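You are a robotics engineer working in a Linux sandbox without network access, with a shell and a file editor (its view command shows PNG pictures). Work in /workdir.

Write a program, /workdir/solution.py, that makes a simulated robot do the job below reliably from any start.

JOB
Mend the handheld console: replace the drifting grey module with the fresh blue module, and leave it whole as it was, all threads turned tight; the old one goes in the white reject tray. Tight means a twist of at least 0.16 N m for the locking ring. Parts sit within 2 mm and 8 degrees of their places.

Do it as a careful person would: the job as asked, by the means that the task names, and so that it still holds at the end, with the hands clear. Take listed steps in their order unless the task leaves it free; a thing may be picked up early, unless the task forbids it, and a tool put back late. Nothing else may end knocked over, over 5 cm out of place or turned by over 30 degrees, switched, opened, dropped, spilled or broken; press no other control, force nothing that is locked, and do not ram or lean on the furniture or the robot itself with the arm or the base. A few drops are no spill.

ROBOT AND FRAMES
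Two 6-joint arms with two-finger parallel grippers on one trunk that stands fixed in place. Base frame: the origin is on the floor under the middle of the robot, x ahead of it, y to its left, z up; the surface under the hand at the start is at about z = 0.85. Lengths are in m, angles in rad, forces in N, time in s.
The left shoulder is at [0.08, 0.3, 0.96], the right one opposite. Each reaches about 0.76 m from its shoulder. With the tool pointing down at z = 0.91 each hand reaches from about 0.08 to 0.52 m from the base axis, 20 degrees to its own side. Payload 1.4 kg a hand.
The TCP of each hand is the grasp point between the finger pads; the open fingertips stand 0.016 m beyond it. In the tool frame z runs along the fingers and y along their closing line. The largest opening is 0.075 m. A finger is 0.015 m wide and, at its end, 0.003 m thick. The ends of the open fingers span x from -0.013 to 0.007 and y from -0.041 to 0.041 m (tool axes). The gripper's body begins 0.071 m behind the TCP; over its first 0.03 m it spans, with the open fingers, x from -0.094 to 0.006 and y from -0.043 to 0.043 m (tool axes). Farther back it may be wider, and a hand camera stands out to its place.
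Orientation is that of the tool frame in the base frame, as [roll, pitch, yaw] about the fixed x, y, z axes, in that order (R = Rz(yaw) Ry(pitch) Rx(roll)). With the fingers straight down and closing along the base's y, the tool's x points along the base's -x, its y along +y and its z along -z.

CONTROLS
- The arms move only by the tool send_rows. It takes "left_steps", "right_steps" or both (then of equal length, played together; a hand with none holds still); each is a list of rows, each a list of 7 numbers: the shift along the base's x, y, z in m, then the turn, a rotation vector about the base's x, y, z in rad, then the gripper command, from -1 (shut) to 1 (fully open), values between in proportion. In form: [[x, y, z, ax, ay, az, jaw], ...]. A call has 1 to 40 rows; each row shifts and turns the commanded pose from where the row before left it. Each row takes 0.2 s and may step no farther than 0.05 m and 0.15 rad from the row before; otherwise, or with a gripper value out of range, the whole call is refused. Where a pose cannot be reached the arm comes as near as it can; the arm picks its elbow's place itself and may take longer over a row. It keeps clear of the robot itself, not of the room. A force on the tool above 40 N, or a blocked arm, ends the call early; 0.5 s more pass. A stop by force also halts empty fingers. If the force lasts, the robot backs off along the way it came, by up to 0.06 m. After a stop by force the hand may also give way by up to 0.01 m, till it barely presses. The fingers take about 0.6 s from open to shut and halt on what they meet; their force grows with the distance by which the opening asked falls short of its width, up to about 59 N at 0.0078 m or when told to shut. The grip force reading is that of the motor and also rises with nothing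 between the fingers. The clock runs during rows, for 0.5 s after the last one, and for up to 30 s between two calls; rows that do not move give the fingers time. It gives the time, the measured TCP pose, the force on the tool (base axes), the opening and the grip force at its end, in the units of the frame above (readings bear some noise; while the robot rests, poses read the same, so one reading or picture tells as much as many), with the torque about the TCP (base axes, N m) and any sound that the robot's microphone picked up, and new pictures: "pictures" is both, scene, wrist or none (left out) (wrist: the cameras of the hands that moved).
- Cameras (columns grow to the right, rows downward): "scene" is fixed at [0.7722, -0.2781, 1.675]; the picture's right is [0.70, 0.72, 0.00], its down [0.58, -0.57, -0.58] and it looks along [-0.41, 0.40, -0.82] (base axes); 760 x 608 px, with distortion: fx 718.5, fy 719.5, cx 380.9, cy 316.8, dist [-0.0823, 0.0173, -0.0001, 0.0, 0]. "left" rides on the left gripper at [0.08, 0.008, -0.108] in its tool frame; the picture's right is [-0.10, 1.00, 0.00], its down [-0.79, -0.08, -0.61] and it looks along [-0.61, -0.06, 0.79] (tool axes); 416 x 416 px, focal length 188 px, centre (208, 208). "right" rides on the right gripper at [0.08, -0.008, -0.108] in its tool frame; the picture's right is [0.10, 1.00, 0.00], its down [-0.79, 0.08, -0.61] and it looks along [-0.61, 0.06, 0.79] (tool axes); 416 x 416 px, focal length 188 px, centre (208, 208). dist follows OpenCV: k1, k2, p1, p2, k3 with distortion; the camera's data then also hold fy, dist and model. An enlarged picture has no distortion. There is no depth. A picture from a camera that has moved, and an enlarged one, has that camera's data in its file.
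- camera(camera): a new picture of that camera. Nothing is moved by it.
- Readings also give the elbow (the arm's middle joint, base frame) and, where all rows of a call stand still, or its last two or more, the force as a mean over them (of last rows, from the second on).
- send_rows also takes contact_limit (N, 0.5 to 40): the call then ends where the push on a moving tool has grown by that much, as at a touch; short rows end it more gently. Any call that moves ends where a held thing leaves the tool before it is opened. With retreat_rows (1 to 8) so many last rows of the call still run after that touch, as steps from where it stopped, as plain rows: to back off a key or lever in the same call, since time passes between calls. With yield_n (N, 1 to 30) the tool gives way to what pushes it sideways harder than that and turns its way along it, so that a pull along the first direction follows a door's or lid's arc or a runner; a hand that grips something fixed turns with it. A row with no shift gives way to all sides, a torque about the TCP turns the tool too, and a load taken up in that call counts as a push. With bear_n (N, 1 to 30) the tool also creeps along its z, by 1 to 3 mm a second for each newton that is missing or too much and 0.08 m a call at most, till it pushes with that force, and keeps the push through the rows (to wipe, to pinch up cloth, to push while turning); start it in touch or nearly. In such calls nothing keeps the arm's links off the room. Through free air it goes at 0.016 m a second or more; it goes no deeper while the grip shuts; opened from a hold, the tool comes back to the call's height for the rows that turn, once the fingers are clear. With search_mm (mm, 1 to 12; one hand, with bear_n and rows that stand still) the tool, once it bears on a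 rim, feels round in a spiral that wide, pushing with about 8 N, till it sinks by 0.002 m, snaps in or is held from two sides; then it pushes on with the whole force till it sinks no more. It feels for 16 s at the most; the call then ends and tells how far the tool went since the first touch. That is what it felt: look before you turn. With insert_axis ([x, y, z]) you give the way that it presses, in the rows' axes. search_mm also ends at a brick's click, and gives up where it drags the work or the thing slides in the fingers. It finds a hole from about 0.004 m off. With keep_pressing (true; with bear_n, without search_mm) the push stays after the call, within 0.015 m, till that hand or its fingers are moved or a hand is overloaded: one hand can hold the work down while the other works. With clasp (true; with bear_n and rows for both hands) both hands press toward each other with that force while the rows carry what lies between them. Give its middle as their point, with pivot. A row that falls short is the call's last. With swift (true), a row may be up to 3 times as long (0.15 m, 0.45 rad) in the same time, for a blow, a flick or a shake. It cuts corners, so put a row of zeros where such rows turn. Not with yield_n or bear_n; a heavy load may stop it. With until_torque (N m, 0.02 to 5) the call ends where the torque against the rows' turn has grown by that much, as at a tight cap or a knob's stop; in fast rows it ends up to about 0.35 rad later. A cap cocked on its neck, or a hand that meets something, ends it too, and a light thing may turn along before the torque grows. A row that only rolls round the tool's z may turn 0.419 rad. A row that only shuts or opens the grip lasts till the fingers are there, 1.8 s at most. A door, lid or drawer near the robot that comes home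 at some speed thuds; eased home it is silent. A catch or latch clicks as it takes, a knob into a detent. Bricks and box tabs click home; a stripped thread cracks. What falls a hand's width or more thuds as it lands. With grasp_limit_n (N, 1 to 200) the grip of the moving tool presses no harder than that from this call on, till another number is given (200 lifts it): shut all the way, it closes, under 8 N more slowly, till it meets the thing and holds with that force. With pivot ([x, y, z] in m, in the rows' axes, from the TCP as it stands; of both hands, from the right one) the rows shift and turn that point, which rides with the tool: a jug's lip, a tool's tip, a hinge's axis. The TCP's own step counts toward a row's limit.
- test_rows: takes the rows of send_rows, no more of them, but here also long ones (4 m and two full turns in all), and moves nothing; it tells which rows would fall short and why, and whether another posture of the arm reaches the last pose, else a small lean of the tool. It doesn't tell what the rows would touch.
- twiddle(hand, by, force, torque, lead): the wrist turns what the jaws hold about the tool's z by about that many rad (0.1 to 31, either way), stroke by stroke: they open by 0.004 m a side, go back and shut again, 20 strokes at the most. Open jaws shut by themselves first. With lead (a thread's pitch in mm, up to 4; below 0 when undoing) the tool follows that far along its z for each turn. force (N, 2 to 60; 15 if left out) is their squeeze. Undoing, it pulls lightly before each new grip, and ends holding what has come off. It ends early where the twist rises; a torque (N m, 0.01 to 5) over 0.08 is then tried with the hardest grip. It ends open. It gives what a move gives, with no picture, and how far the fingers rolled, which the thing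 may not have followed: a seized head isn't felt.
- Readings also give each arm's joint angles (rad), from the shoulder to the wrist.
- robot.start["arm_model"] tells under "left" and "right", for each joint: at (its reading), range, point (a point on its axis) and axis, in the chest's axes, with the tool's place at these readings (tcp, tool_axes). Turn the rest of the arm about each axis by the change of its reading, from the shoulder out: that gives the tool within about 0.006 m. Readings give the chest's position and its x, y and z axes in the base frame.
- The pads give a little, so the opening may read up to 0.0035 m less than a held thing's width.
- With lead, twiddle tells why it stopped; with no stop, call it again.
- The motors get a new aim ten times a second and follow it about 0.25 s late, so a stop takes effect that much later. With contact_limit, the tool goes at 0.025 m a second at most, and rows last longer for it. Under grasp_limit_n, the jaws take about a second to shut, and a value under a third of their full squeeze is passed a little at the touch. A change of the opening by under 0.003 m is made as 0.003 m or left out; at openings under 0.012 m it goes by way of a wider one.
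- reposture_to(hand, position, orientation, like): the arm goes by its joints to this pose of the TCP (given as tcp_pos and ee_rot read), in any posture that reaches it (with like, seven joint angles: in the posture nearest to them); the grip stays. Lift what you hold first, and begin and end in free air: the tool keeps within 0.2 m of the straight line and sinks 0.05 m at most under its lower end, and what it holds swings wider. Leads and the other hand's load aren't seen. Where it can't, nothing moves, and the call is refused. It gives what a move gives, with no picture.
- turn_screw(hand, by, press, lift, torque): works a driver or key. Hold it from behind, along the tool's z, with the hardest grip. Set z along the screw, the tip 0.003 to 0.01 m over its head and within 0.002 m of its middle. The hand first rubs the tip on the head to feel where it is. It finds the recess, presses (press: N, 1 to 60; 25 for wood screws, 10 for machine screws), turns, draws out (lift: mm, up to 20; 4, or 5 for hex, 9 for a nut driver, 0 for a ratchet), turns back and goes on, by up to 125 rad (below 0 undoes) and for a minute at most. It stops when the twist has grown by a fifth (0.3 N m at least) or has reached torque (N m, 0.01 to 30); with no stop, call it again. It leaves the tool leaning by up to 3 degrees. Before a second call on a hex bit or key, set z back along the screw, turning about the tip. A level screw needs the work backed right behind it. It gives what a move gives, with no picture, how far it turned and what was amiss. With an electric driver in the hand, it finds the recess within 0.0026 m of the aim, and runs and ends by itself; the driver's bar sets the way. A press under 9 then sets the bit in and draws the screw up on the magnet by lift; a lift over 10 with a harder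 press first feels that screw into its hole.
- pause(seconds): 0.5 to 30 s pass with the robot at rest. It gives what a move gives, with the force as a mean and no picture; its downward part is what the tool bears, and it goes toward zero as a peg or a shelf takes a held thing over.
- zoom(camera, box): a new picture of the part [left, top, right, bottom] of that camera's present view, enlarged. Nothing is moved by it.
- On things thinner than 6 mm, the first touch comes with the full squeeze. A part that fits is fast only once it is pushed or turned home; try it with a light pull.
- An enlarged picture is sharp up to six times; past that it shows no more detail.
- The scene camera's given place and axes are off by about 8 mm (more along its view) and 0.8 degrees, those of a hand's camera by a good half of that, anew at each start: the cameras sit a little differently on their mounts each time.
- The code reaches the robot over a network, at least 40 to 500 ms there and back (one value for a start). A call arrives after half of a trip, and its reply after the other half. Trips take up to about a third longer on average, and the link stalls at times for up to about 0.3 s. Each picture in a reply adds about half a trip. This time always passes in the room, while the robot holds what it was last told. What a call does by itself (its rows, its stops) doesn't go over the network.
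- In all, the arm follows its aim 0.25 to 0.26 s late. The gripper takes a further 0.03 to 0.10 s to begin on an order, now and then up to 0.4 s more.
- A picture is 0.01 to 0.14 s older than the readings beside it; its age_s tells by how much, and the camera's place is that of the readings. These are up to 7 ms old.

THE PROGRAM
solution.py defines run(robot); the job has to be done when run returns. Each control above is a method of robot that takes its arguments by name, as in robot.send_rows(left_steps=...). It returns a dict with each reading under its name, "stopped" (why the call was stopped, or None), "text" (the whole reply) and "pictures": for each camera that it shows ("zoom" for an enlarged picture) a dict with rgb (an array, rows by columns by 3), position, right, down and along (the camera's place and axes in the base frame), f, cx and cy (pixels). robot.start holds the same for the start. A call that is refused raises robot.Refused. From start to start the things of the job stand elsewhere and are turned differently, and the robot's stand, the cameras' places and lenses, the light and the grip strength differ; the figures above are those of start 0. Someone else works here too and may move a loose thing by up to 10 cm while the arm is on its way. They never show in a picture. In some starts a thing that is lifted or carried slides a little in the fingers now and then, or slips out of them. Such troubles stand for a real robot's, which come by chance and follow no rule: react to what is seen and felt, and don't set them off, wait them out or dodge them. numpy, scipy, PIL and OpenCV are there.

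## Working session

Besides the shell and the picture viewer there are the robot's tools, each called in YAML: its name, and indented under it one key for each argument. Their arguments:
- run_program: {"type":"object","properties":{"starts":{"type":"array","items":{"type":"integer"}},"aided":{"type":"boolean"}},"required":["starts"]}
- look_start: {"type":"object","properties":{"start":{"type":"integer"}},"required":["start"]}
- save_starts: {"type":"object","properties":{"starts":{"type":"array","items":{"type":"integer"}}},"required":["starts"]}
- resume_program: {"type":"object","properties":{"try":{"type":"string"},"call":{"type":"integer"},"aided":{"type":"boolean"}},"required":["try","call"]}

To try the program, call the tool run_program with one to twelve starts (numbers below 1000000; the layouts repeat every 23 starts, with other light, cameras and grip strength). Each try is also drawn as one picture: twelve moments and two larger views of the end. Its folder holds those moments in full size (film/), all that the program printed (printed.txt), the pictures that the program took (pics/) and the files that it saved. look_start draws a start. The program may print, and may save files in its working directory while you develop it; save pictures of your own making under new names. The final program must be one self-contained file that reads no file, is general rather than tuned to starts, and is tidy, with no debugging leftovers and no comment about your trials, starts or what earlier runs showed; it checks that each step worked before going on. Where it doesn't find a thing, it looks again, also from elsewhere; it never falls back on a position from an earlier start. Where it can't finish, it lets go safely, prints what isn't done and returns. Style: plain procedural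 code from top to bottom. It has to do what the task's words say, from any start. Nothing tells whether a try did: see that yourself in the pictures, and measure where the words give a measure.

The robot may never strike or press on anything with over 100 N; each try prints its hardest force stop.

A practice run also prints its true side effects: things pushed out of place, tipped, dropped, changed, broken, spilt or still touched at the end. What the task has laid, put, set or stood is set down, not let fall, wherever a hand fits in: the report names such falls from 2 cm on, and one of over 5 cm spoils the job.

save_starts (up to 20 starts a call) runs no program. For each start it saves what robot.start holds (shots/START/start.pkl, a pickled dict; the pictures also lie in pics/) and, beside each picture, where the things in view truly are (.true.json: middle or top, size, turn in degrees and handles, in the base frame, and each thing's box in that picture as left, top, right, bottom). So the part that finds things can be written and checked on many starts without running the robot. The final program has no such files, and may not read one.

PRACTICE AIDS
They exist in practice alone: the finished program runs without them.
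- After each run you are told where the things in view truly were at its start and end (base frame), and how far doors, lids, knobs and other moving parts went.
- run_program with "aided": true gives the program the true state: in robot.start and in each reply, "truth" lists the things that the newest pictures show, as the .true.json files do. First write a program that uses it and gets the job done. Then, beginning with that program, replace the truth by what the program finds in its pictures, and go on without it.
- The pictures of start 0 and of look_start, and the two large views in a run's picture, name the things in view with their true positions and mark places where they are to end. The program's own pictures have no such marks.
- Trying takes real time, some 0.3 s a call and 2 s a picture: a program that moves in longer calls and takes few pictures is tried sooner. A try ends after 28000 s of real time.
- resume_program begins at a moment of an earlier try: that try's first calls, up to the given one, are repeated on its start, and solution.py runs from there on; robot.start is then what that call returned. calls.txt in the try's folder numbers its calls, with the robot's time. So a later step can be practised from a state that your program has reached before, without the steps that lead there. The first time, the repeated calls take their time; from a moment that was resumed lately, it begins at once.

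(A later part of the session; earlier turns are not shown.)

```bash
cd /workdir; cat dev/src/50_look.py dev/src/70_parts.py
```

```text
# ---------------------------------------------------------------- looking

TABLE = 0.85
BOARD = TABLE + 0.014
CLEAR = TABLE + 0.08
GRIP_TOP = frame([-12 * MM, 0, 20 * MM])
LOOKOUTS = [(0.40, 0.08), (0.42, 0.30), (0.52, 0.12), (0.40, -0.12), (0.52, -0.10), (0.52, 0.36), (0.40, -0.32),
            (0.32, 0.16), (0.32, -0.05)]
CALIBRATION_VIEWS = [(0, 20, 0), (-50, 28, -50), (0, 38, 0), (45, 30, 45), (0, 28, -50), (0, 28, 50),
                     (-25, 42, -40), (-30, 34, 40), (25, 42, 40), (60, 40, 45)]

places = {}     # the pose at which each thing was last seen; the console's is that of its socket
spots = {}      # where each part may be laid aside, the best pose first
seated = set()  # the parts that are on the console
lost = set()    # the parts that have to be searched for
fallen = set()  # the parts that may have tipped over or landed on the console
snags = []      # solids where the fingers met something unknown


def as_picture(shot, pose):
    rgb, centre = shot["rgb"], np.array([shot["cx"], shot["cy"]])
    if "dist" in shot:
        lens = [np.array([[shot["f"], 0, shot["cx"]], [0, fy, shot["cy"]], [0, 0, 1]])
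                for fy in (shot["fy"], shot["f"])]
        rgb = cv2.undistort(rgb, lens[0], np.array(shot["dist"], float), None, lens[1])
    smooth = cv2.GaussianBlur(rgb.astype(np.float32), (0, 0), 0.7)
    return {"smooth": smooth, "pose": pose, "f": shot["f"], "centre": centre}


def overview():
    shot = arms["left"]["robot"].camera(camera="scene")["pictures"]["scene"]
    return as_picture(shot, camera_pose(shot))


def wide_view(arm):
    return as_picture(arm["robot"].camera(camera=arm["name"])["pictures"][arm["name"]], tool(arm) @ arm["mount"])


def close_up(arm, point, size):
    """An enlarged picture from the hand's camera that spans size about this point."""
    view = dict(arm["lens"], pose=tool(arm) @ arm["mount"])
    depth = max(apply(inv(view["pose"]), point)[2], 0.05)
    half = int(np.clip(size * view["f"] / depth / 2, view["size"] / 12 + 1, view["size"] / 2))
    x, y = map(int, np.clip(project(view, point), half, view["size"] - half))
    reply = arm["robot"].zoom(camera=arm["name"], box=[x - half, y - half, x + half, y + half])
    return as_picture(reply["pictures"]["zoom"], view["pose"])


def fingers(arm):
    """The solids with which the hand hides things from its camera."""
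    one = placed(frame([0, arm["width"] / 2, 0]), FINGER)
    return placed(tool(arm), one + placed(np.diag([1.0, -1, 1, 1]), one))


def patches(picture, mask, z):
    """The middle, the two sides and the outline in the picture of each patch of a mask, taken to lie at height z."""
    mask = cv2.morphologyEx(mask.astype(np.uint8), cv2.MORPH_CLOSE, np.ones((3, 3)))
    found = []
    for contour in cv2.findContours(mask, cv2.RETR_EXTERNAL, cv2.CHAIN_APPROX_SIMPLE)[0]:
        pixels = cv2.convexHull(contour)[:, 0]
        if len(pixels) > 2 and rays(picture, pixels)[:, 2].max() < -0.1:
            outline = np.float32([on_level(picture, pixel + 0.5, z)[:2] / MM for pixel in pixels])
            middle, sides, _ = cv2.minAreaRect(outline)
            found.append((np.r_[np.array(middle) * MM, z], np.sort(sides) * MM, pixels))
    return found


def travel(arm, goal, height=CLEAR, **options):
    """Go up to a height, over to the goal and down to it."""
    goals = [raised(arm, joints, height - tool(arm, joints)[2, 3]) for joints in (arm["joints"], reach(arm, goal))
             if tool(arm, joints)[2, 3] < height - 0.003]
    steer(arm, goals + [reach(arm, goal)], 0.025, **options)
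    settle(arm)


def other(arm):
    return arms["right" if arm["name"] == "left" else "left"]


def rest(arm):
    """Take the hand out of the way, to its own side."""
    if arm["presses"]:
        arm["presses"] = False
        play(arm, ramp(arm["aim"], arm["touch"], 8))
        move(arm, above(tool(arm), 0.02), pace=0.005)
    pose = hand_at(np.array([0.36, 0.32 * arm["side"], 0.96]), hand_turn(0, 20 * DEG))
    if norm(gap(tool(arm), pose)[:3]) > 0.02:
        travel(arm, pose)


def make_room(arm, point):
    """Send the other hand away if it is near this point."""
    if arm["side"] * (point[1] - pads(other(arm))[1]) < (0.16 if other(arm)["presses"] else 0.25):
        rest(other(arm))


def survey(arm, point):
    """A wide picture of the table about this point."""
    point = np.array(point[:2])
    make_room(arm, point)
    out = point - [0.08, 0.3 * arm["side"]]
    for back, lean in ((0.03, 22), (0.05, 26), (0.08, 30), (0.12, 34), (0.2, 40)):
        turn = hand_turn(np.arctan2(out[1], out[0]) / 2, lean * DEG)
        pose = hand_at(np.r_[point - back * out / norm(out), 0.985], turn)
        if joints_for(arm, pose, bend=0.9) is not None:
            travel(arm, pose, opening=None if arm["holds"] else WIDEST)
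            break
    return wide_view(arm)


def surveys(first=()):
    """Wide pictures of one part of the table after another, each with the arm that took it."""
    for point in [*first, *LOOKOUTS]:
        arm = arms["left" if point[1] > 0 else "right"]
        yield arm, survey(arm, point)


# ---------------------------------------------------------------- finding the console and calibrating on it

def grips_in(picture):
    """The console's pose from its two orange grips, or None."""
    grips = [middle for middle, sides, _ in patches(picture, colour_map(picture, "orange") > 0.5, BOARD + 0.015)
             if 0.035 < sides[0] < 0.1 and 0.08 < sides[1] < 0.14]
    pairs = [(abs(norm(a - b) - 0.182), a, b) for a in grips for b in grips if a[1] > b[1]]
    if not pairs or min(pairs, key=lambda pair: pair[0])[0] > 0.03:
        return None
    _, left, right = min(pairs, key=lambda pair: pair[0])
    turn = UP * np.arctan2(right[0] - left[0], left[1] - right[1])
    return frame([*(left + right)[:2] / 2, BOARD], turn) @ frame([0.012, 0.091, 0])


def solve_calibration(arm, mount, views, guess):
    """Find the joints' offsets, the camera's mount and the grip's pose that explain the views best. Gives that
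    pose and by how far the worst view misses it."""
    doubt = np.r_[0.003, 0.015, 0.015, 0.05, 0.04, 0.06, [0.004] * 3, [0.006] * 3, 0.1, 0.1, 0.5]
    noise = np.array([0.0005, 0.0005, 0.0005, 0.005, 0.005, 0.003])

    def grip(unknowns):
        return nudge(guess, np.r_[unknowns[12:14], 0, 0, 0, unknowns[14]])

    def misses(unknowns):
        seen = [forward(arm, joints + unknowns[:6])[0] @ nudge(mount, unknowns[6:12]) @ pose for joints, pose in views]
        return np.array([gap(grip(unknowns) @ GRIP_TOP, pose @ GRIP_TOP) for pose in seen])

    best = least_squares(lambda x: np.r_[(misses(x) / noise).ravel(), x / doubt], np.zeros(15), x_scale=doubt).x
    arm["offsets"], arm["mount"] = best[:6], nudge(mount, best[6:12])
    return grip(best), norm(misses(best)[:, :3], axis=1).max()


def rough_poses(arm, picture, grip):
    """The poses that a grip may have, going by its orange patch, for each amount by which the wrist may sag."""
    poses = [grip]
    for sag in (0, -0.035, 0.035, -0.07, 0.07, -0.105, 0.105):
        error = tool(arm, arm["joints"] + [0, 0, 0, sag, 0, 0]) @ inv(tool(arm))
        view = dict(picture, pose=error @ picture["pose"])
        found = [spot for spot, sides, _ in patches(view, colour_map(picture, "orange") > 0.5, BOARD + 0.013)
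                 if sides[0] > 0.03 and sides[1] < 0.16]
        spot = min(found, key=lambda spot: norm(spot - grip[:3, 3]), default=(grip @ GRIP_TOP)[:3, 3])
        poses += [inv(error) @ frame([*spot[:2], BOARD], UP * (yaw_of(grip) + turn * DEG)) @ frame([0.012, 0, 0])
                  for turn in range(-9, 10, 3)]
    return poses


def calibrate(arm, shape, grip):
    """Look at one grip of the console from several sides. Gives its pose as this arm then has it."""
    views, miss = [], 0
    for yaw, lean, toward in np.array(CALIBRATION_VIEWS) * DEG:
        spot = (grip @ GRIP_TOP)[:3, 3]
        pose = hand_at(spot + UP * 0.06, hand_turn(yaw, lean, toward))
        if len(views) == 6 or joints_for(arm, pose, bend=0.95) is None:
            continue
        move(arm, pose, opening=WIDEST)
        picture = close_up(arm, spot, 0.15 if views else 0.23)
        seen, quality = recognise(picture, shape, rough_poses(arm, picture, grip), [0.01] * 3 + [0.05] * 3, fingers(arm))
        if quality > 0.7:
            views.append((arm["joints"], inv(picture["pose"]) @ seen))
            grip, miss = solve_calibration(arm, arm["rated mount"], views, grip)
    if len(views) < 3 or miss > 0.003:
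        raise Trouble("the console was not seen well enough")
    return grip


def find_console():
    left, right = arms["left"], arms["right"]
    for arm in (left, right):
        arm.update(offsets=np.zeros(6), shift=np.eye(4), mount=arm["rated mount"])
        rest(arm)
    hint = grips_in(overview())
    poses = (grips_in(picture) for _, picture in surveys([] if hint is None else [hint[:3, 3] - [0, 0.07, 0]]))
    console = next((pose for pose in poses if pose is not None), hint)
    if console is None:
        raise Trouble("the console was not found")
    rest(right)
    console = calibrate(left, LEFT_GRIP, console)
    rest(left)
    right["shift"] = console @ RIGHT_STICK @ inv(calibrate(right, RIGHT_GRIP, console @ RIGHT_STICK))
    if norm(apply(right["shift"], pads(right)) - pads(right)) > 0.02:
        raise Trouble("the two hands do not agree on where the console is")
    places["console"] = console


def console_shape():
    if COVER in seated:
        return LEFT_GRIP if CAP in seated else SCREEN + SHAPES[COVER]
    return SOCKET + next((SHAPES[name] for name in (RING, OLD, NEW) if name in seated), [])


def look_at_console(arm):
    """See where the console is now, by the grip on this arm's side."""
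    shape, end = (console_shape(), np.eye(4)) if arm["name"] == "left" else (RIGHT_GRIP, RIGHT_STICK)
    guess = places["console"] @ end
    hidden = fingers(arm) + (placed(carried(arm), SHAPES[arm["holds"]], "mask") if arm["holds"] else [])
    picture = close_up(arm, (guess @ GRIP_TOP)[:3, 3] - UP * 0.01, 0.14)
    spread = [0.003, 0.003, 0.001, 0.01, 0.01, 0.02]
    pose, quality, _ = fit([picture], shape, guess, spread, hidden, reach=3 * MM)
    if quality < 0.75:
        turned = [nudge(guess, np.r_[0, 0, 0, UP * turn * DEG]) for turn in range(-8, 9, 2)]
        pose, quality = recognise(picture, shape, turned, spread, hidden, 0.02)
    if quality < 0.65 and arm["name"] == "right":
        turned = [nudge(guess, np.r_[0, 0, 0, UP * turn * DEG]) for turn in range(-40, 41, 4)]
        pose, quality = recognise(wide_view(arm), shape, turned, spread, hidden, 0.12)
    if quality < 0.65:
        rest(arms["right"])
        raise Trouble("the console was not where it had been")
    if arm["name"] == "left":
        places["console"] = upright(pose)
    elif norm(gap(guess, pose)[:2]) > 0.006 or abs(gap(guess, pose)[5]) > 2 * DEG:
        places["console"] = upright(pose, BOARD) @ inv(end)


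def hold_console(force=17):
    """Press the console onto the table with the right hand's shut fingers on its screen."""
    right = arms["right"]
    if right["presses"]:
        return
    turns = [hand_turn(-10 * DEG, lean * DEG, 65 * DEG) for lean in (25, 29, 33, 37, 41)]
    spot = np.array([-12, -116, 9]) * MM
    hover = apply(places["console"], spot) + UP * 0.045
    turn = next((turn for turn in turns if joints_for(right, hand_at(hover, turn), bend=0.85) is not None), turns[-1])
    if not arms["left"]["holds"]:
        make_room(right, hover)
    travel(right, hand_at(hover, turn), opening=0)
    look_at_console(right)
    pose = hand_at(apply(places["console"], spot), turn)
    move(right, above(pose, 0.02))
    lead(right, above(pose, -0.002))
    right["touch"] = right["aim"]
    try:
        play(right, ramp(right["aim"], loaded(right, right["aim"], -min(force, right["force"]) * UP), 8))
    except Trouble:   # the soft arm counts as blocked when it gives too far
        right["force"] = max(right["force"] - 2.5, 16)
        raise
    right["presses"] = True
    if right["push"] < 10:
        raise Trouble("the console could not be held down")


# ---------------------------------------------------------------- taking the console apart

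STROKE = (-55 * DEG, 35 * DEG)


def reach_for(arm, name):
    """Shut the fingers on a part that sits on the console."""
    hold = choose((hold for bend in (1.0, 0.55) for hold in holds(name) if can_hold(arm, hold, [seat(name)], bend)),
                  f"reach the {name}")
    travel(arm, hover(seat(name) @ hold), opening=WIDEST)
    look_at_console(arm)
    places[name] = seat(name)
    take_hold(arm, name, hold, clearance(name))


def pull(arm, name, lifts):
    """Pull upward, harder each time. Tells whether the part has come away."""
    start, height = arm["aim"], tool(arm)[2, 3]
    for lift in lifts:
        play(arm, line(arm, arm["aim"], raised(arm, start, lift), 0.004))
        if tool(arm)[2, 3] - height > 0.45 * lift:
            seated.discard(name)
            return True
    play(arm, ramp(arm["aim"], start, 4))
    return False


def about_socket(arm, angle):
    return places["console"] @ frame(turn=UP * angle) @ inv(arm["load"])


def swing(arm, first, last, pace, rise=0.0):
    """Turn the hand about the socket's axis, from one angle to another."""
    angles = np.linspace(first, last, int(abs(last - first) / pace) + 2)
    path = [reach(arm, above(about_socket(arm, angle), rise)) for angle in angles]
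    play(arm, [within_range(arm, b + FRICTION * np.tanh((b - a) / (0.02 * pace))) for a, b in zip(path, path[1:])])


def new_grip(arm, first, last):
    """Let go of the ring, turn back above the console's edges and take hold again."""
    set_fingers(arm, clearance(RING))
    lead(arm, above(about_socket(arm, first), 0.01))
    swing(arm, first, last, 0.12, 0.01)
    lead(arm, about_socket(arm, last))
    set_fingers(arm, 0)
    if not gripping(arm, RING):
        raise Trouble("the fingers did not shut on the locking ring")


def unscrew(arm):
    for stroke in range(12):
        new_grip(arm, STROKE[1] if stroke else 0, STROKE[0])
        swing(arm, *STROKE, 0.12 if stroke else 0.06)
        if stroke > 2 and pull(arm, RING, [0.018]):
            return True
    return False


def take_off(name):
    """Take a part off the console and lay it on the table."""
    left = arms["left"]
    if name not in spots:
        spots[name] = bare_spots(left, name)
    if name in lost:
        search(name)
    if name in seated:
        hold_console(23)
        reach_for(left, name)
        if not (unscrew(left) if name == RING else pull(left, name, (0.03, 0.042, 0.054, 0.066, 0.08))):
            raise Trouble(f"the {name} did not come off")
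    elif name in fallen and not left["holds"]:
        fetch(left, name, spots[name][0])
    if left["holds"]:
        lay_aside(left)


def reject_old_module():
    right = arms["right"]
    if not right["holds"]:
        find_tray()
        fetch(right, OLD, places["tray"])
    set_down(right, places["tray"])
    find_tray()
    locate(right, OLD)
    if norm(places[OLD][:2, 3] - places["tray"][:2, 3]) > 0.03:
        raise Trouble("the grey module is not in the reject tray")


# ---------------------------------------------------------------- putting it together

ENTRIES = {   # the edge that leads (mm), the tilt about x and y (degrees), and how far off it is first set down (mm)
    NEW: ((-10.5, 11), (-5.5, -5.5), (3, -3)),
    RING: ((-19.5, 0), (0, -5), (-1.5, 0)),
    COVER: ((-62, 27), (-3, -2), (-2, 2)),
}
ENTERED = {NEW: 3.8 * MM, RING: 3.4 * MM, COVER: 1.8 * MM, CAP: 4.7 * MM}   # no higher than this above the seat
STICK = (-1.1, 0.4)   # where the stick stands in the cover's hole (mm)
PUSHES = {NEW: (25, 30, 34), COVER: (25, 30, 34), CAP: (13, 18, 23)}


def over_seat(arm, offset):
    """The tool's pose with the held part so far from its seat."""
    return seat(arm["holds"]) @ frame(np.array(offset) * MM) @ inv(arm["load"])


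def height_over_seat(arm):
    return (inv(seat(arm["holds"])) @ carried(arm))[2, 3]


def slide_in(arm):
    """Set the part down tilted and a little off, slide its low edge against its stop, and lay it flat."""
    toe, tilt, start = (np.r_[values, 0] for values in ENTRIES[arm["holds"]])
    way = apply(places["console"], -start / norm(start)) - places["console"][:3, 3]

    def pose(offset, share):
        return (places["console"] @ frame((toe + offset) * MM, tilt * share * DEG) @ frame(-toe * MM)
                @ inv(arm["load"]))

    move(arm, pose(start + 10 * UP, 1), pace=0.008)
    work(arm, [(pose(start + 2.5 * UP, 1), 0 * UP, 6), (pose(start + 2.5 * UP, 1), -3.5 * UP, 3),
               (pose(2.5 * UP, 1), 3.6 * way - 3.5 * UP, 8), (pose(1.5 * UP, 0), 2.2 * way - 4.5 * UP, 7),
               (pose(1.5 * UP, 0), -2 * UP, 3)])


def feel_for_stick(arm):
    """Lower the cap onto the stick, and circle lightly on its tip until it drops."""
    move(arm, over_seat(arm, [*STICK, 11]), pace=0.008)
    work(arm, [(over_seat(arm, [*STICK, 3.5]), 0 * UP, 7), (over_seat(arm, [*STICK, 3.5]), -UP, 2)])
    for radius in (1.5, 3, 4.5):
        if height_over_seat(arm) > ENTERED[CAP]:
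            work(arm, [(over_seat(arm, [x, y, 3.5]), -UP, 1) for x, y in [*circle(radius, *STICK, 12), STICK]])
    work(arm, [(over_seat(arm, [*STICK, 2]), -2 * UP, 3)])


def push_home(arm):
    """Push straight down, harder each time. Tells whether the part snapped in."""
    for force in PUSHES[arm["holds"]]:
        work(arm, [(over_seat(arm, [0, 0, 0]), -force * UP, 8)])
        snapped = "snap" in arm["news"]
        if snapped or arm["push"] > 31:
            break
    work(arm, [(over_seat(arm, [0, 0, 0]), 0 * UP, 10)])
    return snapped


def put_on(name):
    """Fetch a part and fix it in its place on the console."""
    left = arms["left"]
    if name in seated:
        take_off(name)
    if not left["holds"]:
        fetch(left, name, seat(name))
    for attempt in range(6):
        carry(left, above(seat(name), 0.016 if name == CAP else 0.03))
        hold_console()
        see_in_hand(left)
        look_at_console(left)
        if name == CAP:
            feel_for_stick(left)
        else:
            slide_in(left)
        if height_over_seat(left) < ENTERED[name] + 0.25 * MM * attempt and (name == RING or push_home(left)):
            break
    else:
        lay_aside(left)
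        raise Trouble(f"the {name} did not go into its place")
    places[name] = seat(name)
    seated.add(name)
    persist(let_go, left, clearance(name))


def screw_down(arm):
    """Turn the ring in short steps until the twist has grown well beyond the wrist's friction. Gives the strokes."""
    twists = []
    for stroke in range(11):
        new_grip(arm, STROKE[0] if stroke else 0, STROKE[1])
        angle = STROKE[1]
        while angle > STROKE[0]:
            step = 3 * DEG if twists and twists[-1] > np.median(twists) + 0.09 else 8.2 * DEG
            first, angle = angle, max(angle - step, STROKE[0])
            swing(arm, first, angle, 0.05)
            twists.append(arm["twist"])
            if np.mean(twists[-2:]) - min(np.median(twists), 0.14) > 0.25:
                return stroke + 1
    raise Trouble("the locking ring did not get tight")


def tighten():
    left = arms["left"]
    if RING not in seated:
        put_on(RING)
    hold_console()
    reach_for(left, RING)
    strokes = screw_down(left)
    persist(let_go, left, clearance(RING))
    if strokes < 3:
        take_off(RING)
        raise Trouble("the locking ring jammed on its thread")
```

```bash
cd /workdir; cat dev/src/60_handle.py dev/src/80_run.py
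```

```text
# ---------------------------------------------------------------- finding loose things

LIKENESS = {   # each part's colour, the width of a view that shows it whole, and the size of its patches of colour
    CAP: ("spot", 0.05, 0.002), COVER: ("orange", 0.14, 0.025), RING: ("gold", 0.08, 0.012),
    OLD: ("spot", 0.05, 0.002), NEW: ("blue", 0.05, 0.005),
}
ROUND = (CAP, RING)
CAP_ON_SIDE = 66
TILTS = {CAP: (25, 45, CAP_ON_SIDE), COVER: (22, 42), RING: (22, 42), OLD: (25, 45, 70, 100), NEW: (25, 45, 70, 100)}
GRID = 0.002
CONSOLE_MIDDLE = frame([-0.012, -0.091, 0])
BESIDE = {CAP: (0.02, 0.3), COVER: (0, 0.41), RING: (-0.06, 0.31)}   # from the console's middle
ROOM = {CAP: (0.06, 0.08), COVER: (0.124, 0.1), RING: (0.07, 0.09), OLD: (0.06, 0.08), NEW: (0.06, 0.08)}


def seat(name):
    return places["console"] @ SEATS[name]


def middle(name, pose):
    return apply(pose, np.array(GRIPS[name][0]) * MM * [1, 1, 0.7])


def centred(name, pose):
    """The pose of a part whose middle is over this pose."""
    return pose @ frame(-middle(name, np.eye(4)) * [1, 1, 0])


def lowest(name, pose):
    return min(piece["points"][:, 2].min() for piece in placed(pose, SHAPES[name]))


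def tipped(pose):
    return tilt_of(pose) > 10 * DEG


def resting(name, pose):
    """Whether a part stands on the table or in a tray, or is the cap lying there on its side."""
    lies = name == CAP and abs(tilt_of(pose) - CAP_ON_SIDE * DEG) < 4 * DEG
    return (lies or not tipped(pose)) and lowest(name, pose) < TABLE + 0.009


def known_solids(but):
    """The console and the loose parts whose places are known."""
    loose = set(places) & set(SHAPES) - seated - lost - {but}
    return (placed(places["console"], BODY + console_shape())
            + [piece for name in sorted(loose) for piece in placed(places[name], SHAPES[name])])


def match(arm, name, guesses, span, others=()):
    """Look closely for a part at these rough poses. Gives the best pose and the share of outline that matches."""
    picture = close_up(arm, middle(name, guesses[0]), LIKENESS[name][1] + span)
    firm = all(resting(name, guess) for guess in guesses)
    spread = [0.005, 0.005, 0.002, 0.02, 0.02, 0.1] if firm else [0.005] * 3 + [0.2] * 3
    return recognise(picture, SHAPES[name], guesses, spread, [*fingers(arm), *others], span)


def note_place(name, pose):
    places[name] = pose if tipped(pose) else upright(pose)
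    lost.discard(name)
    if not tipped(pose) and resting(name, pose):
        fallen.discard(name)


def locate(arm, name):
    """Check that a loose part is about where it should be, and correct its place."""
    pose, quality = match(arm, name, [places[name]], 0.015, known_solids(name))
    if quality < 0.6:
        lost.add(name)
        raise Trouble(f"the {name} was not where it should be")
    note_place(name, pose)


def table_map(arm, picture):
    """A grid of points on the table beside the console, and which of them are seen to be bare."""
    xs, ys = np.meshgrid(np.arange(-0.13, 0.13, GRID), np.arange(-0.25, 0.5, GRID), indexing="ij")
    points = apply(upright(places["console"] @ CONSOLE_MIDDLE, TABLE), np.stack([xs, ys, 0 * xs], -1))
    pixels = project(picture, points).astype(np.float32) - 0.5
    seen = ((pixels > 2) & (pixels < [picture["smooth"].shape[1] - 2, project(picture, pads(arm))[1] - 8])).all(2)
    seen &= (np.abs(xs) > 0.052) | (np.abs(ys) > 0.12)
    for name in set(places) & set(SHAPES) - seated - lost:
        seen &= norm(points - places[name][:3, 3], axis=2) > min(LIKENESS[name][1] / 3, 0.025)
    if not seen.any():
        raise Trouble("no bare table was seen")
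    top = np.log(cv2.GaussianBlur(cv2.remap(picture["smooth"], pixels, None, cv2.INTER_LINEAR), (0, 0), 1) + 20)
    change = top - np.median(top[seen], axis=0)
    light = change.mean(2)
    return points, seen & (np.abs(light) < 0.55) & (norm(change - light[..., None], axis=2) < 0.15)


def bare_spots(arm, name):
    """Poses on the table at which this hand can lay a part, the best first. Modules go before the console, midway
    between the arms, and the other parts beside it."""
    centre = places["console"] @ CONSOLE_MIDDLE
    wishes = [apply(centre, [*BESIDE[name], 0])] if name in BESIDE else []
    for wish in wishes + [apply(centre, [-0.09, 0, 0]) * [1, 0, 1], apply(centre, [-0.05, 0.25, 0])]:
        points, bare = table_map(arm, survey(arm, wish))
        sizes = [tuple(int((side + extra) / GRID) | 1 for side in ROOM[name][::-1]) for extra in (0, 0.05)]
        near, far = (cv2.boxFilter(np.float32(bare), -1, size, borderType=cv2.BORDER_CONSTANT)[::5, ::5]
                     for size in sizes)
        points, far = points[::5, ::5][near > 0.985], far[near > 0.985]
        poses = [centred(name, frame(point, centre[:3, :3]))
                 for point in points[np.argsort(norm((points - wish)[:, :2], axis=1) - 0.15 * far)]]
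        poses = [pose for pose in poses[:150] if any(can_hold(arm, hold, [pose], 1.0) for hold in holds(name)[:2])]
        if poses:
            return poses
    raise Trouble(f"no room was found for the {name}")


def hints(picture, name):
    """Spots where the picture shows something of a part's colour that is not known to be something else."""
    colour, _, blur = LIKENESS[name]
    xs, ys = np.meshgrid(np.arange(0.22, 0.64, GRID), np.arange(-0.55, 0.66, GRID))
    points = np.stack([xs, ys, 0 * xs + TABLE + 0.01], -1)
    pixels = project(picture, points).astype(np.float32) - 0.5
    likeness = cv2.remap(colour_map(picture, colour), pixels, None, cv2.INTER_LINEAR)
    likeness = cv2.GaussianBlur(likeness, (0, 0), blur / GRID)
    peaks = (likeness >= cv2.dilate(likeness, np.ones((15, 15)))) & (likeness > 0.28) & (xs < 0.62)
    free = first_hit(picture, pixels[peaks], [] if name in fallen else known_solids(name))[0] < 0
    blue = hints(picture, NEW) if colour == "spot" else []
    return [spot for spot in points[peaks][free] if all(norm(spot - other) > 0.022 for other in blue)]


def resting_poses(name, spot):
    """The poses in which a part may rest on the table at this spot."""
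    ways = range(0, 360, 12)
    angles = [(way, 0) for way in ([0] if name in ROUND else ways)] + [(way, CAP_ON_SIDE) for way in ways if name == CAP]
    poses = [frame(spot, euler(way, tilt)) @ frame(-middle(name, np.eye(4))) for way, tilt in angles]
    return [above(pose, TABLE - lowest(name, pose)) for pose in poses]


def leaning_poses(name, spot, picture):
    """The poses of a part seen at this spot that may lean on something or lie on it."""
    turns = [euler(way, tilt, spin) for tilt in (0, *TILTS[name]) for way in range(0, 360, 12)
             for spin in ([0] if name in ROUND or tilt == 0 else range(0, 360, 90))]
    return [frame(on_level(picture, project(picture, spot), TABLE + z), turn) @ frame(-middle(name, np.eye(4)))
            for z in (0.011, 0.027, 0.043) for turn in turns]


def sightings(name):
    """Close looks at what might be a part, first where it was last seen and then all over the table. Unlikely
    places and poses count for less."""
    last = middle(name, places.get(name, places["console"]))
    first = [last] if name in places else sorted(hints(overview(), name), key=lambda spot: norm(spot - last))[:2]
    for arm, picture in surveys(first):
        found = sorted(hints(picture, name), key=lambda spot: norm(spot - last))[:6]
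        near = [spot for spot in found if name not in places or norm((spot - last)[:2]) < 0.15]
        for number, spot in enumerate(found):
            pose, quality = match(arm, name, resting_poses(name, spot), 0.025)
            yield pose, quality - 0.2 * (number >= len(near))
        for spot in [*near[:4], last] if name in fallen else []:
            pose, quality = match(arm, name, leaning_poses(name, spot, picture), 0.025)
            yield pose, quality - 0.1


def search(name):
    """Find a loose part: take the first clear sighting, or else the best of them all."""
    best, bar = None, 0.6
    for pose, quality in sightings(name):
        if quality > bar:
            best, bar = pose, quality
        if quality > 0.8:
            break
    if best is None:
        fallen.add(name)
        raise Trouble(f"the {name} was not found")
    note_place(name, best)
    step = gap(seat(name), places[name])
    if norm(step[:2]) < 0.003 and not tipped(best) and (name in ROUND or abs(step[5]) < 0.1):
        seated.add(name)


def tray_in(picture):
    """The middle of the white tray with the red lettering, or None."""
    red, green, blue = np.moveaxis(picture["smooth"], 2, 0)
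    trays = []
    for spot, sides, outline in patches(picture, colour_map(picture, "white") > 0.75, TABLE + 0.005):
        inside = cv2.erode(cv2.fillConvexPoly(np.zeros(red.shape, np.uint8), outline, 1), np.ones((5, 5))) > 0
        if 0.075 < sides[0] and sides[1] < 0.125 and inside.sum() > 1000:
            redness = red[inside] / (green[inside] + 1)
            if np.percentile(redness, 99.5) > np.median(redness) + 0.05:
                trays.append((np.median(blue[inside] / (red[inside] + 1)), spot))
    return max(trays, key=lambda tray: tray[0])[1] if trays else None


def find_tray():
    right = arms["right"]
    first = places.get("tray", places["console"] @ frame([0, -0.29, 0]))[:3, 3]
    for point in [first, first - [0.06, 0, 0], first + [0.06, 0, 0], *(p for p in LOOKOUTS if p[1] < 0.1)]:
        spot = tray_in(survey(right, point))
        if spot is not None:
            places["tray"] = frame([*spot[:2], TABLE + 0.004])
            return
    raise Trouble("the reject tray was not found")


# ---------------------------------------------------------------- picking up and setting down

HOVER = 0.04
CARRY = TABLE + 0.044
GRIPS = {   # where the pads go on each part (mm), the least and the most that it reads across (mm), the squeeze (N)
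    CAP: ((0, 0, 15.5), 6, 21, 20),
    COVER: ((-12, 0, 14), 50, 56, 200),
    RING: ((0, 0, 13.5), 41, 47, 200),
    OLD: ((0, 0, 15), 12, 24, 200),
    NEW: ((0, 0, 15), 12, 24, 200),
}
YAWS = {name: (0, 180) if name == COVER else (0, 180, 90, -90) for name in SHAPES}   # the sides it can be held by
TURNS = (0, -30, 30, -60, 60, -85, 85)


def holds(name, yaws=(0,), leans=(14, 20, 26)):
    """The tool's poses in a part's axes at which it can be held, the most upright first."""
    return [hand_at((np.array(GRIPS[name][0]) + [along, 0, 0]) * MM, hand_turn(yaw * DEG, lean * DEG))
            for along in ((0, -25, 25) if name == COVER and len(yaws) > 1 else (0,))
            for lean in leans for yaw in yaws]


def hover(pose):
    """The tool's pose from which the open fingers go down to this one."""
    way = UP - pose[2, 1] * pose[:3, 1]
    return shifted(pose, HOVER * way / norm(way))


def can_hold(arm, hold, poses, bend, margin=0.045):
    return (all(apply(pose @ hold, HAND)[:, 2].min() > TABLE + 0.033 for pose in poses)
            and all(joints_for(arm, hand, margin, bend) is not None
                    for pose in poses for hand in (pose @ hold, hover(pose @ hold))))


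def choose(options, what):
    for option in options:
        return option
    raise Trouble(f"no way was found to {what}")


def clearance(name):
    return GRIPS[name][2] * MM + 0.017


def fingertips(pose, opening):
    one = FINGERTIP + [0, opening / 2, 0]
    return apply(pose, one), apply(pose, one * [1, -1, 1])


def opening_at(name, pose, floor=TABLE):
    """The widest opening, or 0 for none, at which the fingers fit down round a loose part with the tool at pose."""
    others = known_solids(name) + snags
    for opening in clearance(name) - np.array([0, 0.006, 0.011]):
        tips = np.vstack(fingertips(pose, opening))
        gaps = [(tips @ piece["planes"][:, :3].T + piece["planes"][:, 3]).max(1).min() for piece in others]
        if min(gaps) > 0.003 and tips[:, 2].min() > floor:
            return opening
    return 0


def gripping(arm, name):
    return GRIPS[name][1] * MM < arm["width"] < GRIPS[name][2] * MM


def see_in_hand(arm):
    """Measure how the part lies between the fingers."""
    name, guess = arm["holds"], carried(arm)
    if not gripping(arm, name):
        raise Trouble(f"the {name} is not in the fingers")
    shape = SHAPES[name]
    if name == CAP:   # rubber, so the grip squashes it
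        shape = [hull("dark", piece["points"] / MM * [1, min(1, arm["width"] / 0.018), 1]) for piece in shape]
    picture = close_up(arm, middle(name, guess), LIKENESS[name][1])
    spread = [0.002] * 3 + [0.05] * 3
    pose, quality, _ = fit([picture], shape, guess, spread, fingers(arm), reach=3 * MM)
    if quality < 0.65:
        across, centre = tool(arm)[:3, 1], middle(name, guess)
        guesses = [frame(centre + UP * z, across * tip * DEG) @ shifted(guess, -centre)
                   for z in (0, -0.005) for tip in range(-24, 25, 8)]
        pose, quality = max((pose, quality), recognise(picture, shape, guesses, spread, fingers(arm), 0.008),
                            key=lambda result: result[1])
    if quality > 0.5:
        arm["load"] = inv(tool(arm)) @ pose
    return quality > 0.5


def take_hold(arm, name, hold, opening):
    """Lower the open fingers round a part and shut them."""
    pose = places[name] @ hold
    move(arm, pose, pace=0.008, opening=opening)
    for _ in range(3):
        if norm(gap(pose, tool(arm))[:3]) > 0.003 and arm["push"] < 4.5:
            move(arm, pose, pace=0.002)
    if gap(pose, tool(arm))[2] > 0.0045:
        if name not in seated:
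            snags.extend(hull("mask", tips / MM + np.eye(3)[np.arange(9) % 3]) for tips in fingertips(pose, opening))
        raise Trouble(f"the fingers met something beside the {name}")
    arm["holds"], arm["load"] = name, inv(hold)
    set_fingers(arm, 0, grasp_limit_n=GRIPS[name][3])
    if not gripping(arm, name):
        raise Trouble(f"the fingers did not shut on the {name}")
    snags.clear()


def let_go(arm, opening=WIDEST):
    """Open the fingers where they are and take them up."""
    arm["holds"] = None
    set_fingers(arm, opening)
    if pads(arm)[2] < CLEAR - 0.02:
        steer(arm, [raised(arm, arm["joints"], 0.03)], 0.008)
        settle(arm)


def pick_up(arm, name, hold):
    make_room(arm, places[name][:3, 3])
    travel(arm, hover(places[name] @ hold), opening=WIDEST)
    locate(arm, name)
    opening = opening_at(name, places[name] @ hold) or clearance(name) - 0.011
    set_fingers(arm, opening)
    take_hold(arm, name, hold, opening)
    if name not in fallen:
        spots[name] = [places[name], *spots.get(name, [])]
    move(arm, above(tool(arm), 0.015), pace=0.008)
    see_in_hand(arm)


def carry(arm, pose):
    """Take the held part to a pose, low above whatever stands on the table."""
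    if norm(pose[:2, 3] - places["console"][:2, 3]) > 0.02:
        make_room(arm, pose[:3, 3])
    goal, step = reach(arm, pose @ inv(arm["load"])), gap(carried(arm), pose)
    stops = [raised(arm, joints, CARRY - lowest(arm["holds"], at))
             for joints, at in ((arm["joints"], carried(arm)), (goal, pose))]
    steer(arm, (stops if norm(step[:2]) > 0.01 or norm(step[3:]) > 0.2 else []) + [goal], 0.025)
    settle(arm)


def set_down(arm, pose):
    name = arm["holds"]
    carry(arm, above(pose, 0.012))
    see_in_hand(arm)
    lead(arm, above(pose, 0.006) @ inv(arm["load"]), above(pose, -0.004) @ inv(arm["load"]))
    if carried(arm)[2, 3] > pose[2, 3] + 0.007:
        raise Trouble(f"something was in the way of the {name}")
    places[name] = carried(arm)
    if tilt_of(pose) < 40 * DEG:
        places[name] = upright(carried(arm), lowest(name, pose))
        fallen.discard(name)
    let_go(arm, opening_at(name, tool(arm)) or clearance(name) - 0.011)
    try:
        locate(arm, name)
    except Trouble:
        fallen.add(name)
        raise


def lay_aside(arm):
    """Set the held part down on its best spot. If that is taken, the next try uses another."""
    name = arm["holds"]
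    best = spots[name][0]
    spots[name].sort(key=lambda spot: norm(spot[:2, 3] - best[:2, 3]) < 0.05)
    set_down(arm, best)


def hold_for(arm, name, start, goal, yaws=(0,), bends=(1.0, 0.55)):
    """The hold in which this hand can take a loose part from one pose to another, or None."""
    return next((hold for bend in bends for hold in holds(name, yaws)
                 if opening_at(name, start @ hold) and can_hold(arm, hold, [start, goal], bend)), None)


def ways_to_turn(name, taker, goal, spots):
    """The hand, hold and new pose by which a part can be laid so that the taker can bring it to the goal."""
    for spot in spots:
        for turn in TURNS:
            pose = frame(spot[:3, 3], UP * (yaw_of(goal) + turn * DEG))
            if hold_for(taker, name, pose, goal) is not None:
                for arm in (taker, other(taker)):
                    hold = hold_for(arm, name, places[name], pose, YAWS[name])
                    if hold is not None and opening_at(name, pose @ hold):
                        yield arm, hold, pose


def ways_to_tilt(name, start, spots, tilts, rise):
    """The hand, hold and new pose by which a part that has tipped over can be laid at one of these tilts. The
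    fingers take it higher than usual by rise."""
    own = euler(np.arctan2(start[1, 2], start[0, 2]) / DEG, tilt_of(start) / DEG).T @ start[:3, :3]
    leans = sorted(range(-180, 180, 5), key=lambda lean: abs(lean - 14))
    options = [(arm, shifted(hold, start[2, :3] * rise)) for arm in arms.values()
               for hold in holds(name, YAWS[name], leans)]
    options = [(arm, hold) for arm, hold in options
               if can_hold(arm, hold, [start], 0.55, 0.1) and opening_at(name, start @ hold, lowest(name, start))]
    for tilt, spot, way in product(tilts, spots, (90, -90, 45, -45, 135, -135, 0, 180)):
        pose = frame(spot[:3, 3], euler(way, tilt) @ own)
        pose = above(pose, TABLE - lowest(name, pose))
        for arm, hold in options:
            if can_hold(arm, hold, [pose], 0.55, 0.1) and opening_at(name, pose @ hold):
                yield arm, hold, pose
                break


def ways_to_right(name, spots):
    """The ways to stand a part up, and then those to lay it so that it can be stood up from there."""
    start, steady = places[name], [0] if name == CAP else [0, 12, 24, 36]
    for rise in (0, 0.003, 0.006):
        yield from ways_to_tilt(name, start, spots, steady, rise)
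        for way in ways_to_tilt(name, start, spots, [tilt_of(start) / DEG] if tilt_of(start) > 1 else [], rise):
            if any(ways_to_tilt(name, way[2], spots, steady, rise)):
                yield way


def move_over(name, taker, goal):
    """Turn a part where it lies, or else lay it on a bare spot."""
    if tipped(places[name]):
        way = next(ways_to_right(name, bare_spots(taker, name)[:21:7]), None)
    else:
        way = next(ways_to_turn(name, taker, goal, [] if name in fallen else [places[name]]), None)
        way = way or next(ways_to_turn(name, taker, goal, bare_spots(taker, name)[::7]), None)
    if way is None:
        snags.clear()
        lost.add(name)
        raise Trouble(f"no way was found to move the {name}")
    pick_up(way[0], name, way[1])
    set_down(way[0], way[2])


def fetch(arm, name, goal):
    """Get a loose part into this hand, in a hold in which it can be brought to the goal."""
    for _ in range(4):
        if name in lost:
            search(name)
        if name in seated:
            raise Trouble(f"the {name} has fallen into its place")
        poses = [places[name]]
        if name in ROUND:
            poses = [frame(places[name][:3, 3], UP * (yaw_of(goal) + turn * DEG)) for turn in TURNS]
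        for bend in () if tipped(places[name]) else (1.0, 0.55):
            for pose in poses:
                hold = hold_for(arm, name, pose, goal, bends=[bend])
                if hold is not None:
                    places[name] = pose
                    return pick_up(arm, name, hold)
        move_over(name, arm, goal)
    raise Trouble(f"the {name} could not be taken")


# ---------------------------------------------------------------- the job

def recover(arm):
    """After a step has gone wrong: keep a loose part that is still in the fingers, else open them and draw back."""
    name = arm["holds"]
    if name:
        set_fingers(arm, 0)
        if not gripping(arm, name):
            places[name] = carried(arm)
            seated.discard(name)
            lost.add(name)
            fallen.add(name)
        elif name not in seated or height_over_seat(arm) > 0.012:
            return seated.discard(name)
    if not arm["presses"]:
        let_go(arm, max(arm["opening"], arm["width"] + 0.015))
        rest(arm)


def persist(step, *arguments):
    """Do a step, trying again where it goes wrong."""
    for attempt in range(TRIES):
        try:
            for arm in list(arms.values())[::(-1) ** (attempt + 1)] if attempt else ():
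                recover(arm)
            return step(*arguments)
        except Trouble:
            if attempt == TRIES - 1:
                raise


TRIES = 8
STEPS = [("find the console", find_console),
         *((f"take off the {name}", take_off, name) for name in (CAP, COVER, RING, OLD)),
         ("put the grey module in the reject tray", reject_old_module),
         *((f"put on the {name}", put_on, name) for name in (NEW, RING)),
         ("tighten the locking ring", tighten),
         *((f"put on the {name}", put_on, name) for name in (COVER, CAP))]


def withdraw(arm):
    """Lay down what the hand still holds, and take the hand out of the way."""
    recover(arm)
    if arm["holds"]:
        lay_aside(arm)
    rest(arm)


def run(robot):
    arms.update(left=new_arm(robot, "left"), right=new_arm(robot, "right"))
    seated.update((CAP, COVER, RING, OLD))
    lost.add(NEW)
    for number, (_, *step) in enumerate(STEPS):
        try:
            persist(*step)
        except Trouble as trouble:
            print(f"Stopped because {trouble}. Not done:", "; ".join(words for words, *_ in STEPS[number:]))
            break
    for arm in arms.values():
        try:
            persist(withdraw, arm)
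        except Trouble as trouble:
            print(f"The {arm['name']} hand is not clear, because {trouble}.")
```

```bash
cd /workdir; cat dev/overlay.py dev/fm.py dev/w.py dev/ed.py dev/r1.py dev/full.py
```

```text
# ======== development overlay ========
import pickle, os, time, sys
np.set_printoptions(precision=4, suppress=True, linewidth=200)
DEV = {"calls": 0, "n": 0, "truth": {}, "t0": time.time(), "clock": 0}
LOGF = open("log.txt", "w"); CALLF = open("forces.txt", "w")
def log(*a):
    print("[%d %.0f]" % (DEV["calls"], DEV["clock"]), *a, file=LOGF, flush=True)
def pstr(T):
    return "(%.1f %.1f %.1f | %.1f %.1f %.1f)" % (*(T[:3, 3] * 1e3), *(Rotation.from_matrix(T[:3, :3]).as_euler("xyz", degrees=True)))
def gstr(g): return "(%.1f %.1f %.1f | %.1f %.1f %.1f)" % (*(g[:3] * 1e3), *(g[3:] / DEG))
def truth_str(*keys):
    return "; ".join("%s %s y%s t%s%s" % (n, [round(v*1e3) for v in t["centre"]], t["yaw"], t["tilt"], "" if c == DEV["calls"] else "(old)") for n, (c, t) in DEV["truth"].items() if any(k in n for k in keys))
class Spy:
    def __init__(self, robot): self.robot, self.start, self.Refused = robot, robot.start, robot.Refused
    def __getattr__(self, name):
        def call(**kw):
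            DEV["calls"] += 1
            r = getattr(self.robot, name)(**kw)
            DEV["last"] = r; DEV["clock"] = r.get("clock", DEV["clock"])
            for t in r.get("truth", []) if r.get("pictures") else []:
                if "centre" in t and "tilt" in t: DEV["truth"][t["name"]] = (DEV["calls"], t)
            if name == "send_rows":
                print(DEV["calls"], "%.1f" % r["clock"], list(kw)[0][0], len(list(kw.values())[0]), *["%s F%s T%s w%.1f g%.0f" % (s[0], r[s + "_ft_force"], r[s + "_ft_torque"], 1e3 * r[s + "_gripper_width"], r[s + "_finger_force"]) for s in ("left", "right")], file=CALLF, flush=True)
                extra = " | ".join(l for l in r["text"].split("\n") if not l.startswith(("clock", "left_", "right_", "chest", "left joints", "right joints", "stops so far")))
                if extra or r["stopped"]: log("   >>", r["stopped"], extra[:300])
            return r
        return call
def draw(pic, T, shape, others=()):
    im = np.ascontiguousarray(np.clip(pic["smooth"][:, :, ::-1], 0, 255).astype(np.uint8))
    e = find_edges(pic, T, shape, others, 2.0)
    if len(e):
        for a, row in zip(project(pic, apply(T, edge_points(shape, e))), e):
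            ok = row[8] > 0.3 and abs((row[4:6] - a) @ row[6:8]) < 1.5
            cv2.circle(im, tuple(np.round(a * 16 - 8).astype(int).tolist()), 12, (0, 255, 0) if ok else (255, 0, 255), -1, cv2.LINE_AA, 4)
    return im
def shape_name(shape):
    for k, v in list(SHAPES.items()) + [(k, v) for k, v in globals().items() if isinstance(v, list) and k.isupper()]:
        if v is shape: return k.replace(" ", "")
    return "shape%d" % len(shape)
def note_fit(kind, pic, shape, T, q, others, guess):
    DEV["n"] += 1; os.makedirs("fits", exist_ok=True); nm = shape_name(shape)
    im = draw(pic, T, shape, others); cv2.putText(im, "%d c%d %s %.2f" % (DEV["n"], DEV["calls"], nm, q), (4, 16), 0, 0.55, (0, 255, 255), 1, cv2.LINE_AA)
    cv2.imwrite("fits/%03d.jpg" % DEV["n"], im, [1, 88])
    pickle.dump(dict(pic={k: (pic[k].astype(np.float16) if k == "smooth" else pic[k]) for k in ("smooth", "pose", "f", "centre")}, shape=nm, T=T, q=q, others=others, guess=guess), open("fits/%03d.pkl" % DEV["n"], "wb")) if DEV.get("keep") else 0
    log("  %s#%d %s q=%.2f %s d%s" % (kind, DEV["n"], nm, q, pstr(T), gstr(gap(guess, T))))
_fit, _recognise = fit, recognise
def fit(pictures, shape, guess, spread, others=(), *a, **k):
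    out = _fit(pictures, shape, guess, spread, others, *a, **k)
    if not DEV.get("inner"): note_fit("fit", pictures[-1], shape, out[0], out[1], others, guess)
    return out
def recognise(picture, shape, guesses, spread, others=(), *a, **k):
    DEV["inner"] = True
    out = _recognise(picture, shape, guesses, spread, others, *a, **k)
    DEV["inner"] = False
    note_fit("rec", picture, shape, out[0], out[1], others, guesses[0])
    return out
def traced(name, show=lambda *a, **k: ""):
    inner = globals()[name]
    def outer(*a, **k):
        try:
            out = inner(*a, **k)
        except Trouble as t:
            if not getattr(t, "logged", False): log("!! TROUBLE in", name, ":", t, "|", truth_all()); t.logged = True; DEV["troubles"].append("%s@%d" % (t, DEV["calls"]))
            raise
        log(name, show(out, *a, **k))
        return out
    globals()[name] = outer
DEV["troubles"] = []
def truth_all(): return truth_str("cap", "cover", "ring", "module", "console")
def armstr(arm): return "%s pads %s w %.1f F %.1f" % (arm["name"][0], (pads(arm) * 1e3).round(1), arm["width"] * 1e3, arm["push"])
def heldstr(arm): return armstr(arm) + (" part " + pstr(carried(arm)) if arm["holds"] else "")
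traced("move", lambda o, arm, *p, **k: armstr(arm) + " err " + gstr(gap(p[-1], tool(arm))))
traced("travel", lambda o, arm, p, *a, **k: armstr(arm) + " err " + gstr(gap(p, tool(arm))))
traced("calibrate", lambda o, arm, *a: "%s %s offs %s mount %s" % (arm["name"], pstr(o), arm["offsets"].round(3), gstr(gap(arm["rated mount"], arm["mount"]))))
traced("look_at_console", lambda o, arm: pstr(places["console"]) + " " + truth_str("console"))
traced("hold_console", lambda o, *a: armstr(arms["right"]))
traced("locate", lambda o, arm, name, *a: "%s %s %s | %s" % (name, True, pstr(places[name]) if name in places else "", truth_str(name.split()[-1])))
traced("note_place", lambda o, name, p: "%s %s | %s" % (name, pstr(p), truth_str(name.split()[-1])))
traced("see_in_hand", lambda o, arm: "%s %s hold %s | %s" % (o, heldstr(arm), pstr(frame(apply(inv(arm["load"]), PAD), inv(arm["load"])[:3, :3] @ np.diag([-1, 1, -1]))), truth_str(arm["holds"].split()[-1])))
traced("take_hold", lambda o, arm, *a: armstr(arm))
traced("bare_spots", lambda o, *a: "%d %s" % (len(o), pstr(o[0])))
traced("set_down", lambda o, arm, p: pstr(p))
traced("pull", lambda o, arm, *a: "%s %s" % (o, armstr(arm)))
traced("new_grip", lambda o, arm, *a: armstr(arm))
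traced("swing", lambda o, arm, f, a, *b: "%.0f twist %.2f F %.1f" % (a / DEG, arm["twist"], arm["push"]))
traced("slide_in", lambda o, arm: "h %.1f rel %s" % (height_over_seat(arm) * 1e3, pstr(inv(seat(arm["holds"])) @ carried(arm))))
traced("feel_for_stick", lambda o, arm: "h %.1f rel %s" % (height_over_seat(arm) * 1e3, pstr(inv(seat(arm["holds"])) @ carried(arm))))
traced("push_home", lambda o, arm: "%s h %.1f" % (o, height_over_seat(arm) * 1e3))
for _n in ("find_tray", "search", "move_over", "fetch", "unscrew", "find_console", "let_go", "recover", "rest"):
    traced(_n, lambda o, *a, **k: "%s %s" % ([x if isinstance(x, str) else x["name"] for x in a if isinstance(x, (str, dict))], o))
traced("carry", lambda o, arm, p: heldstr(arm) + " err " + gstr(gap(p, carried(arm))))
traced("grips_in", lambda o, p: None if o is None else pstr(o))
traced("tray_in", lambda o, p: "%s %s" % (o, truth_str("reject")))
traced("hints", lambda o, p, n: "%s %s" % (n, np.round(o, 3).tolist()))
def keeping(name):
    inner = globals()[name]
    def outer(*a):
        pic = inner(*a); os.makedirs("wide", exist_ok=True)
        pickle.dump(dict(pic={k: (pic[k].astype(np.float16) if k == "smooth" else pic[k]) for k in ("smooth", "pose", "f", "centre")}, places=places, arm={k: v for k, v in a[0].items() if k != "robot"} if a else None,
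                         truth=DEV["last"].get("truth")), open("wide/%03d.pkl" % DEV["calls"], "wb"))
        cv2.imwrite("wide/%03d.jpg" % DEV["calls"], np.clip(pic["smooth"][:, :, ::-1], 0, 255).astype(np.uint8), [1, 90])
        log(name)
        return pic
    globals()[name] = outer
keeping("wide_view"); keeping("overview")
STATE = ("places", "spots", "seated", "lost", "fallen")
def checkpoint(name):
    pickle.dump(dict(arms={n: {k: v for k, v in a.items() if k != "robot"} for n, a in arms.items()}, calls=DEV["calls"], world={k: globals()[k] for k in STATE}), open("cp_%s.pkl" % name, "wb"))
def restore(robot, run, name):
    d = pickle.load(open("/workdir/runs/%s/cp_%s.pkl" % (run, name), "rb"))
    for a in d["arms"].values(): a["robot"] = robot
    arms.update(d["arms"])
    for k, v in d["world"].items(): globals()[k].clear(); globals()[k].update(v)
    DEV["calls"] = d["calls"]
def save_pic(name, pic):
    pickle.dump({k: pic[k] for k in ("smooth", "pose", "f", "centre")}, open(name + ".pkl", "wb"))
RESUME, STOP = None, 99
_persist, _run = persist, run
def persist(step, *a):
    if not any(s[1] is step for s in ALL_STEPS): return _persist(step, *a)
    n = next(i for i, s in enumerate(ALL_STEPS) if s[1:] == (step, *a))
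    if n >= STOP: raise SystemExit
    DEV["step"] = n; checkpoint("%d" % n); log("==== STEP", n, ALL_STEPS[n][0], "|", truth_all())
    return _persist(step, *a)
ALL_STEPS = list(STEPS)
def run(robot):
    spy = Spy(robot)
    try:
        if RESUME:
            restore(spy, *RESUME)
            for _, *step in ALL_STEPS[int(RESUME[1]):]: persist(*step)
            for arm in arms.values(): persist(withdraw, arm)
        else:
            _run(spy)
    except SystemExit: pass
    except Exception:
        import traceback; tb = traceback.format_exc(); log(tb); print(tb[-900:])
    log("END", truth_all())
    print("clock %.0f calls %d cpu %.0f" % (DEV["clock"], DEV["calls"], time.process_time()), DEV["troubles"])
import sys,cv2,numpy as np,glob
run=sys.argv[1]; ids=sys.argv[2:]
fs=sorted(glob.glob(f'/workdir/runs/{run}/fits/*.jpg'))
if len(ids)==1 and ':' in ids[0]:
    a,b=ids[0].split(':'); fs=fs[int(a or 0):int(b) if b else None]
elif ids: fs=[f'/workdir/runs/{run}/fits/{int(i):03d}.jpg' for i in ids]
ims=[cv2.resize(cv2.imread(f),(416,416)) for f in fs]
cols=min(4,len(ims))
while len(ims)%cols: ims.append(ims[0]*0)
im=np.vstack([np.hstack(ims[i:i+cols]) for i in range(0,len(ims),cols)])
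if len(ims)>8: im=cv2.resize(im,None,fx=.75,fy=.75,interpolation=cv2.INTER_AREA)
cv2.imwrite('/tmp/p.png',im)
import pickle,cv2,numpy as np,glob,sys,os
src=''.join(open(f).read() for f in sorted(glob.glob('/workdir/dev/src/*.py')))
exec(src)
np.set_printoptions(precision=3,suppress=True,linewidth=200)
def wide(run,n):
    d=pickle.load(open(f'/workdir/runs/{run}/wide/{n:03d}.pkl','rb')) if isinstance(n,int) else pickle.load(open(n,'rb'))
    d['pic']['smooth']=d['pic']['smooth'].astype(np.float32)
    places.clear(); places.update(d['places'])
    return d['arm'],d['pic'],d['truth']
def sub(p, *pairs):
    p='/workdir/dev/'+p if p.endswith('overlay.py') else '/workdir/dev/src/'+p
    s=open(p).read()
    for a,b in pairs:
        assert s.count(a)==1,(p,a,s.count(a))
        s=s.replace(a,b)
    open(p,'w').write(s)
def cut(p, start, end, new):
    p='/workdir/dev/src/'+p
    s=open(p).read(); a=s.index(start); b=s.index(end,a) if end else len(s)
    open(p,'w').write(s[:a]+new+s[b:])
RESUME = ("054_start42", "10")
DEV["keep"] = True
```

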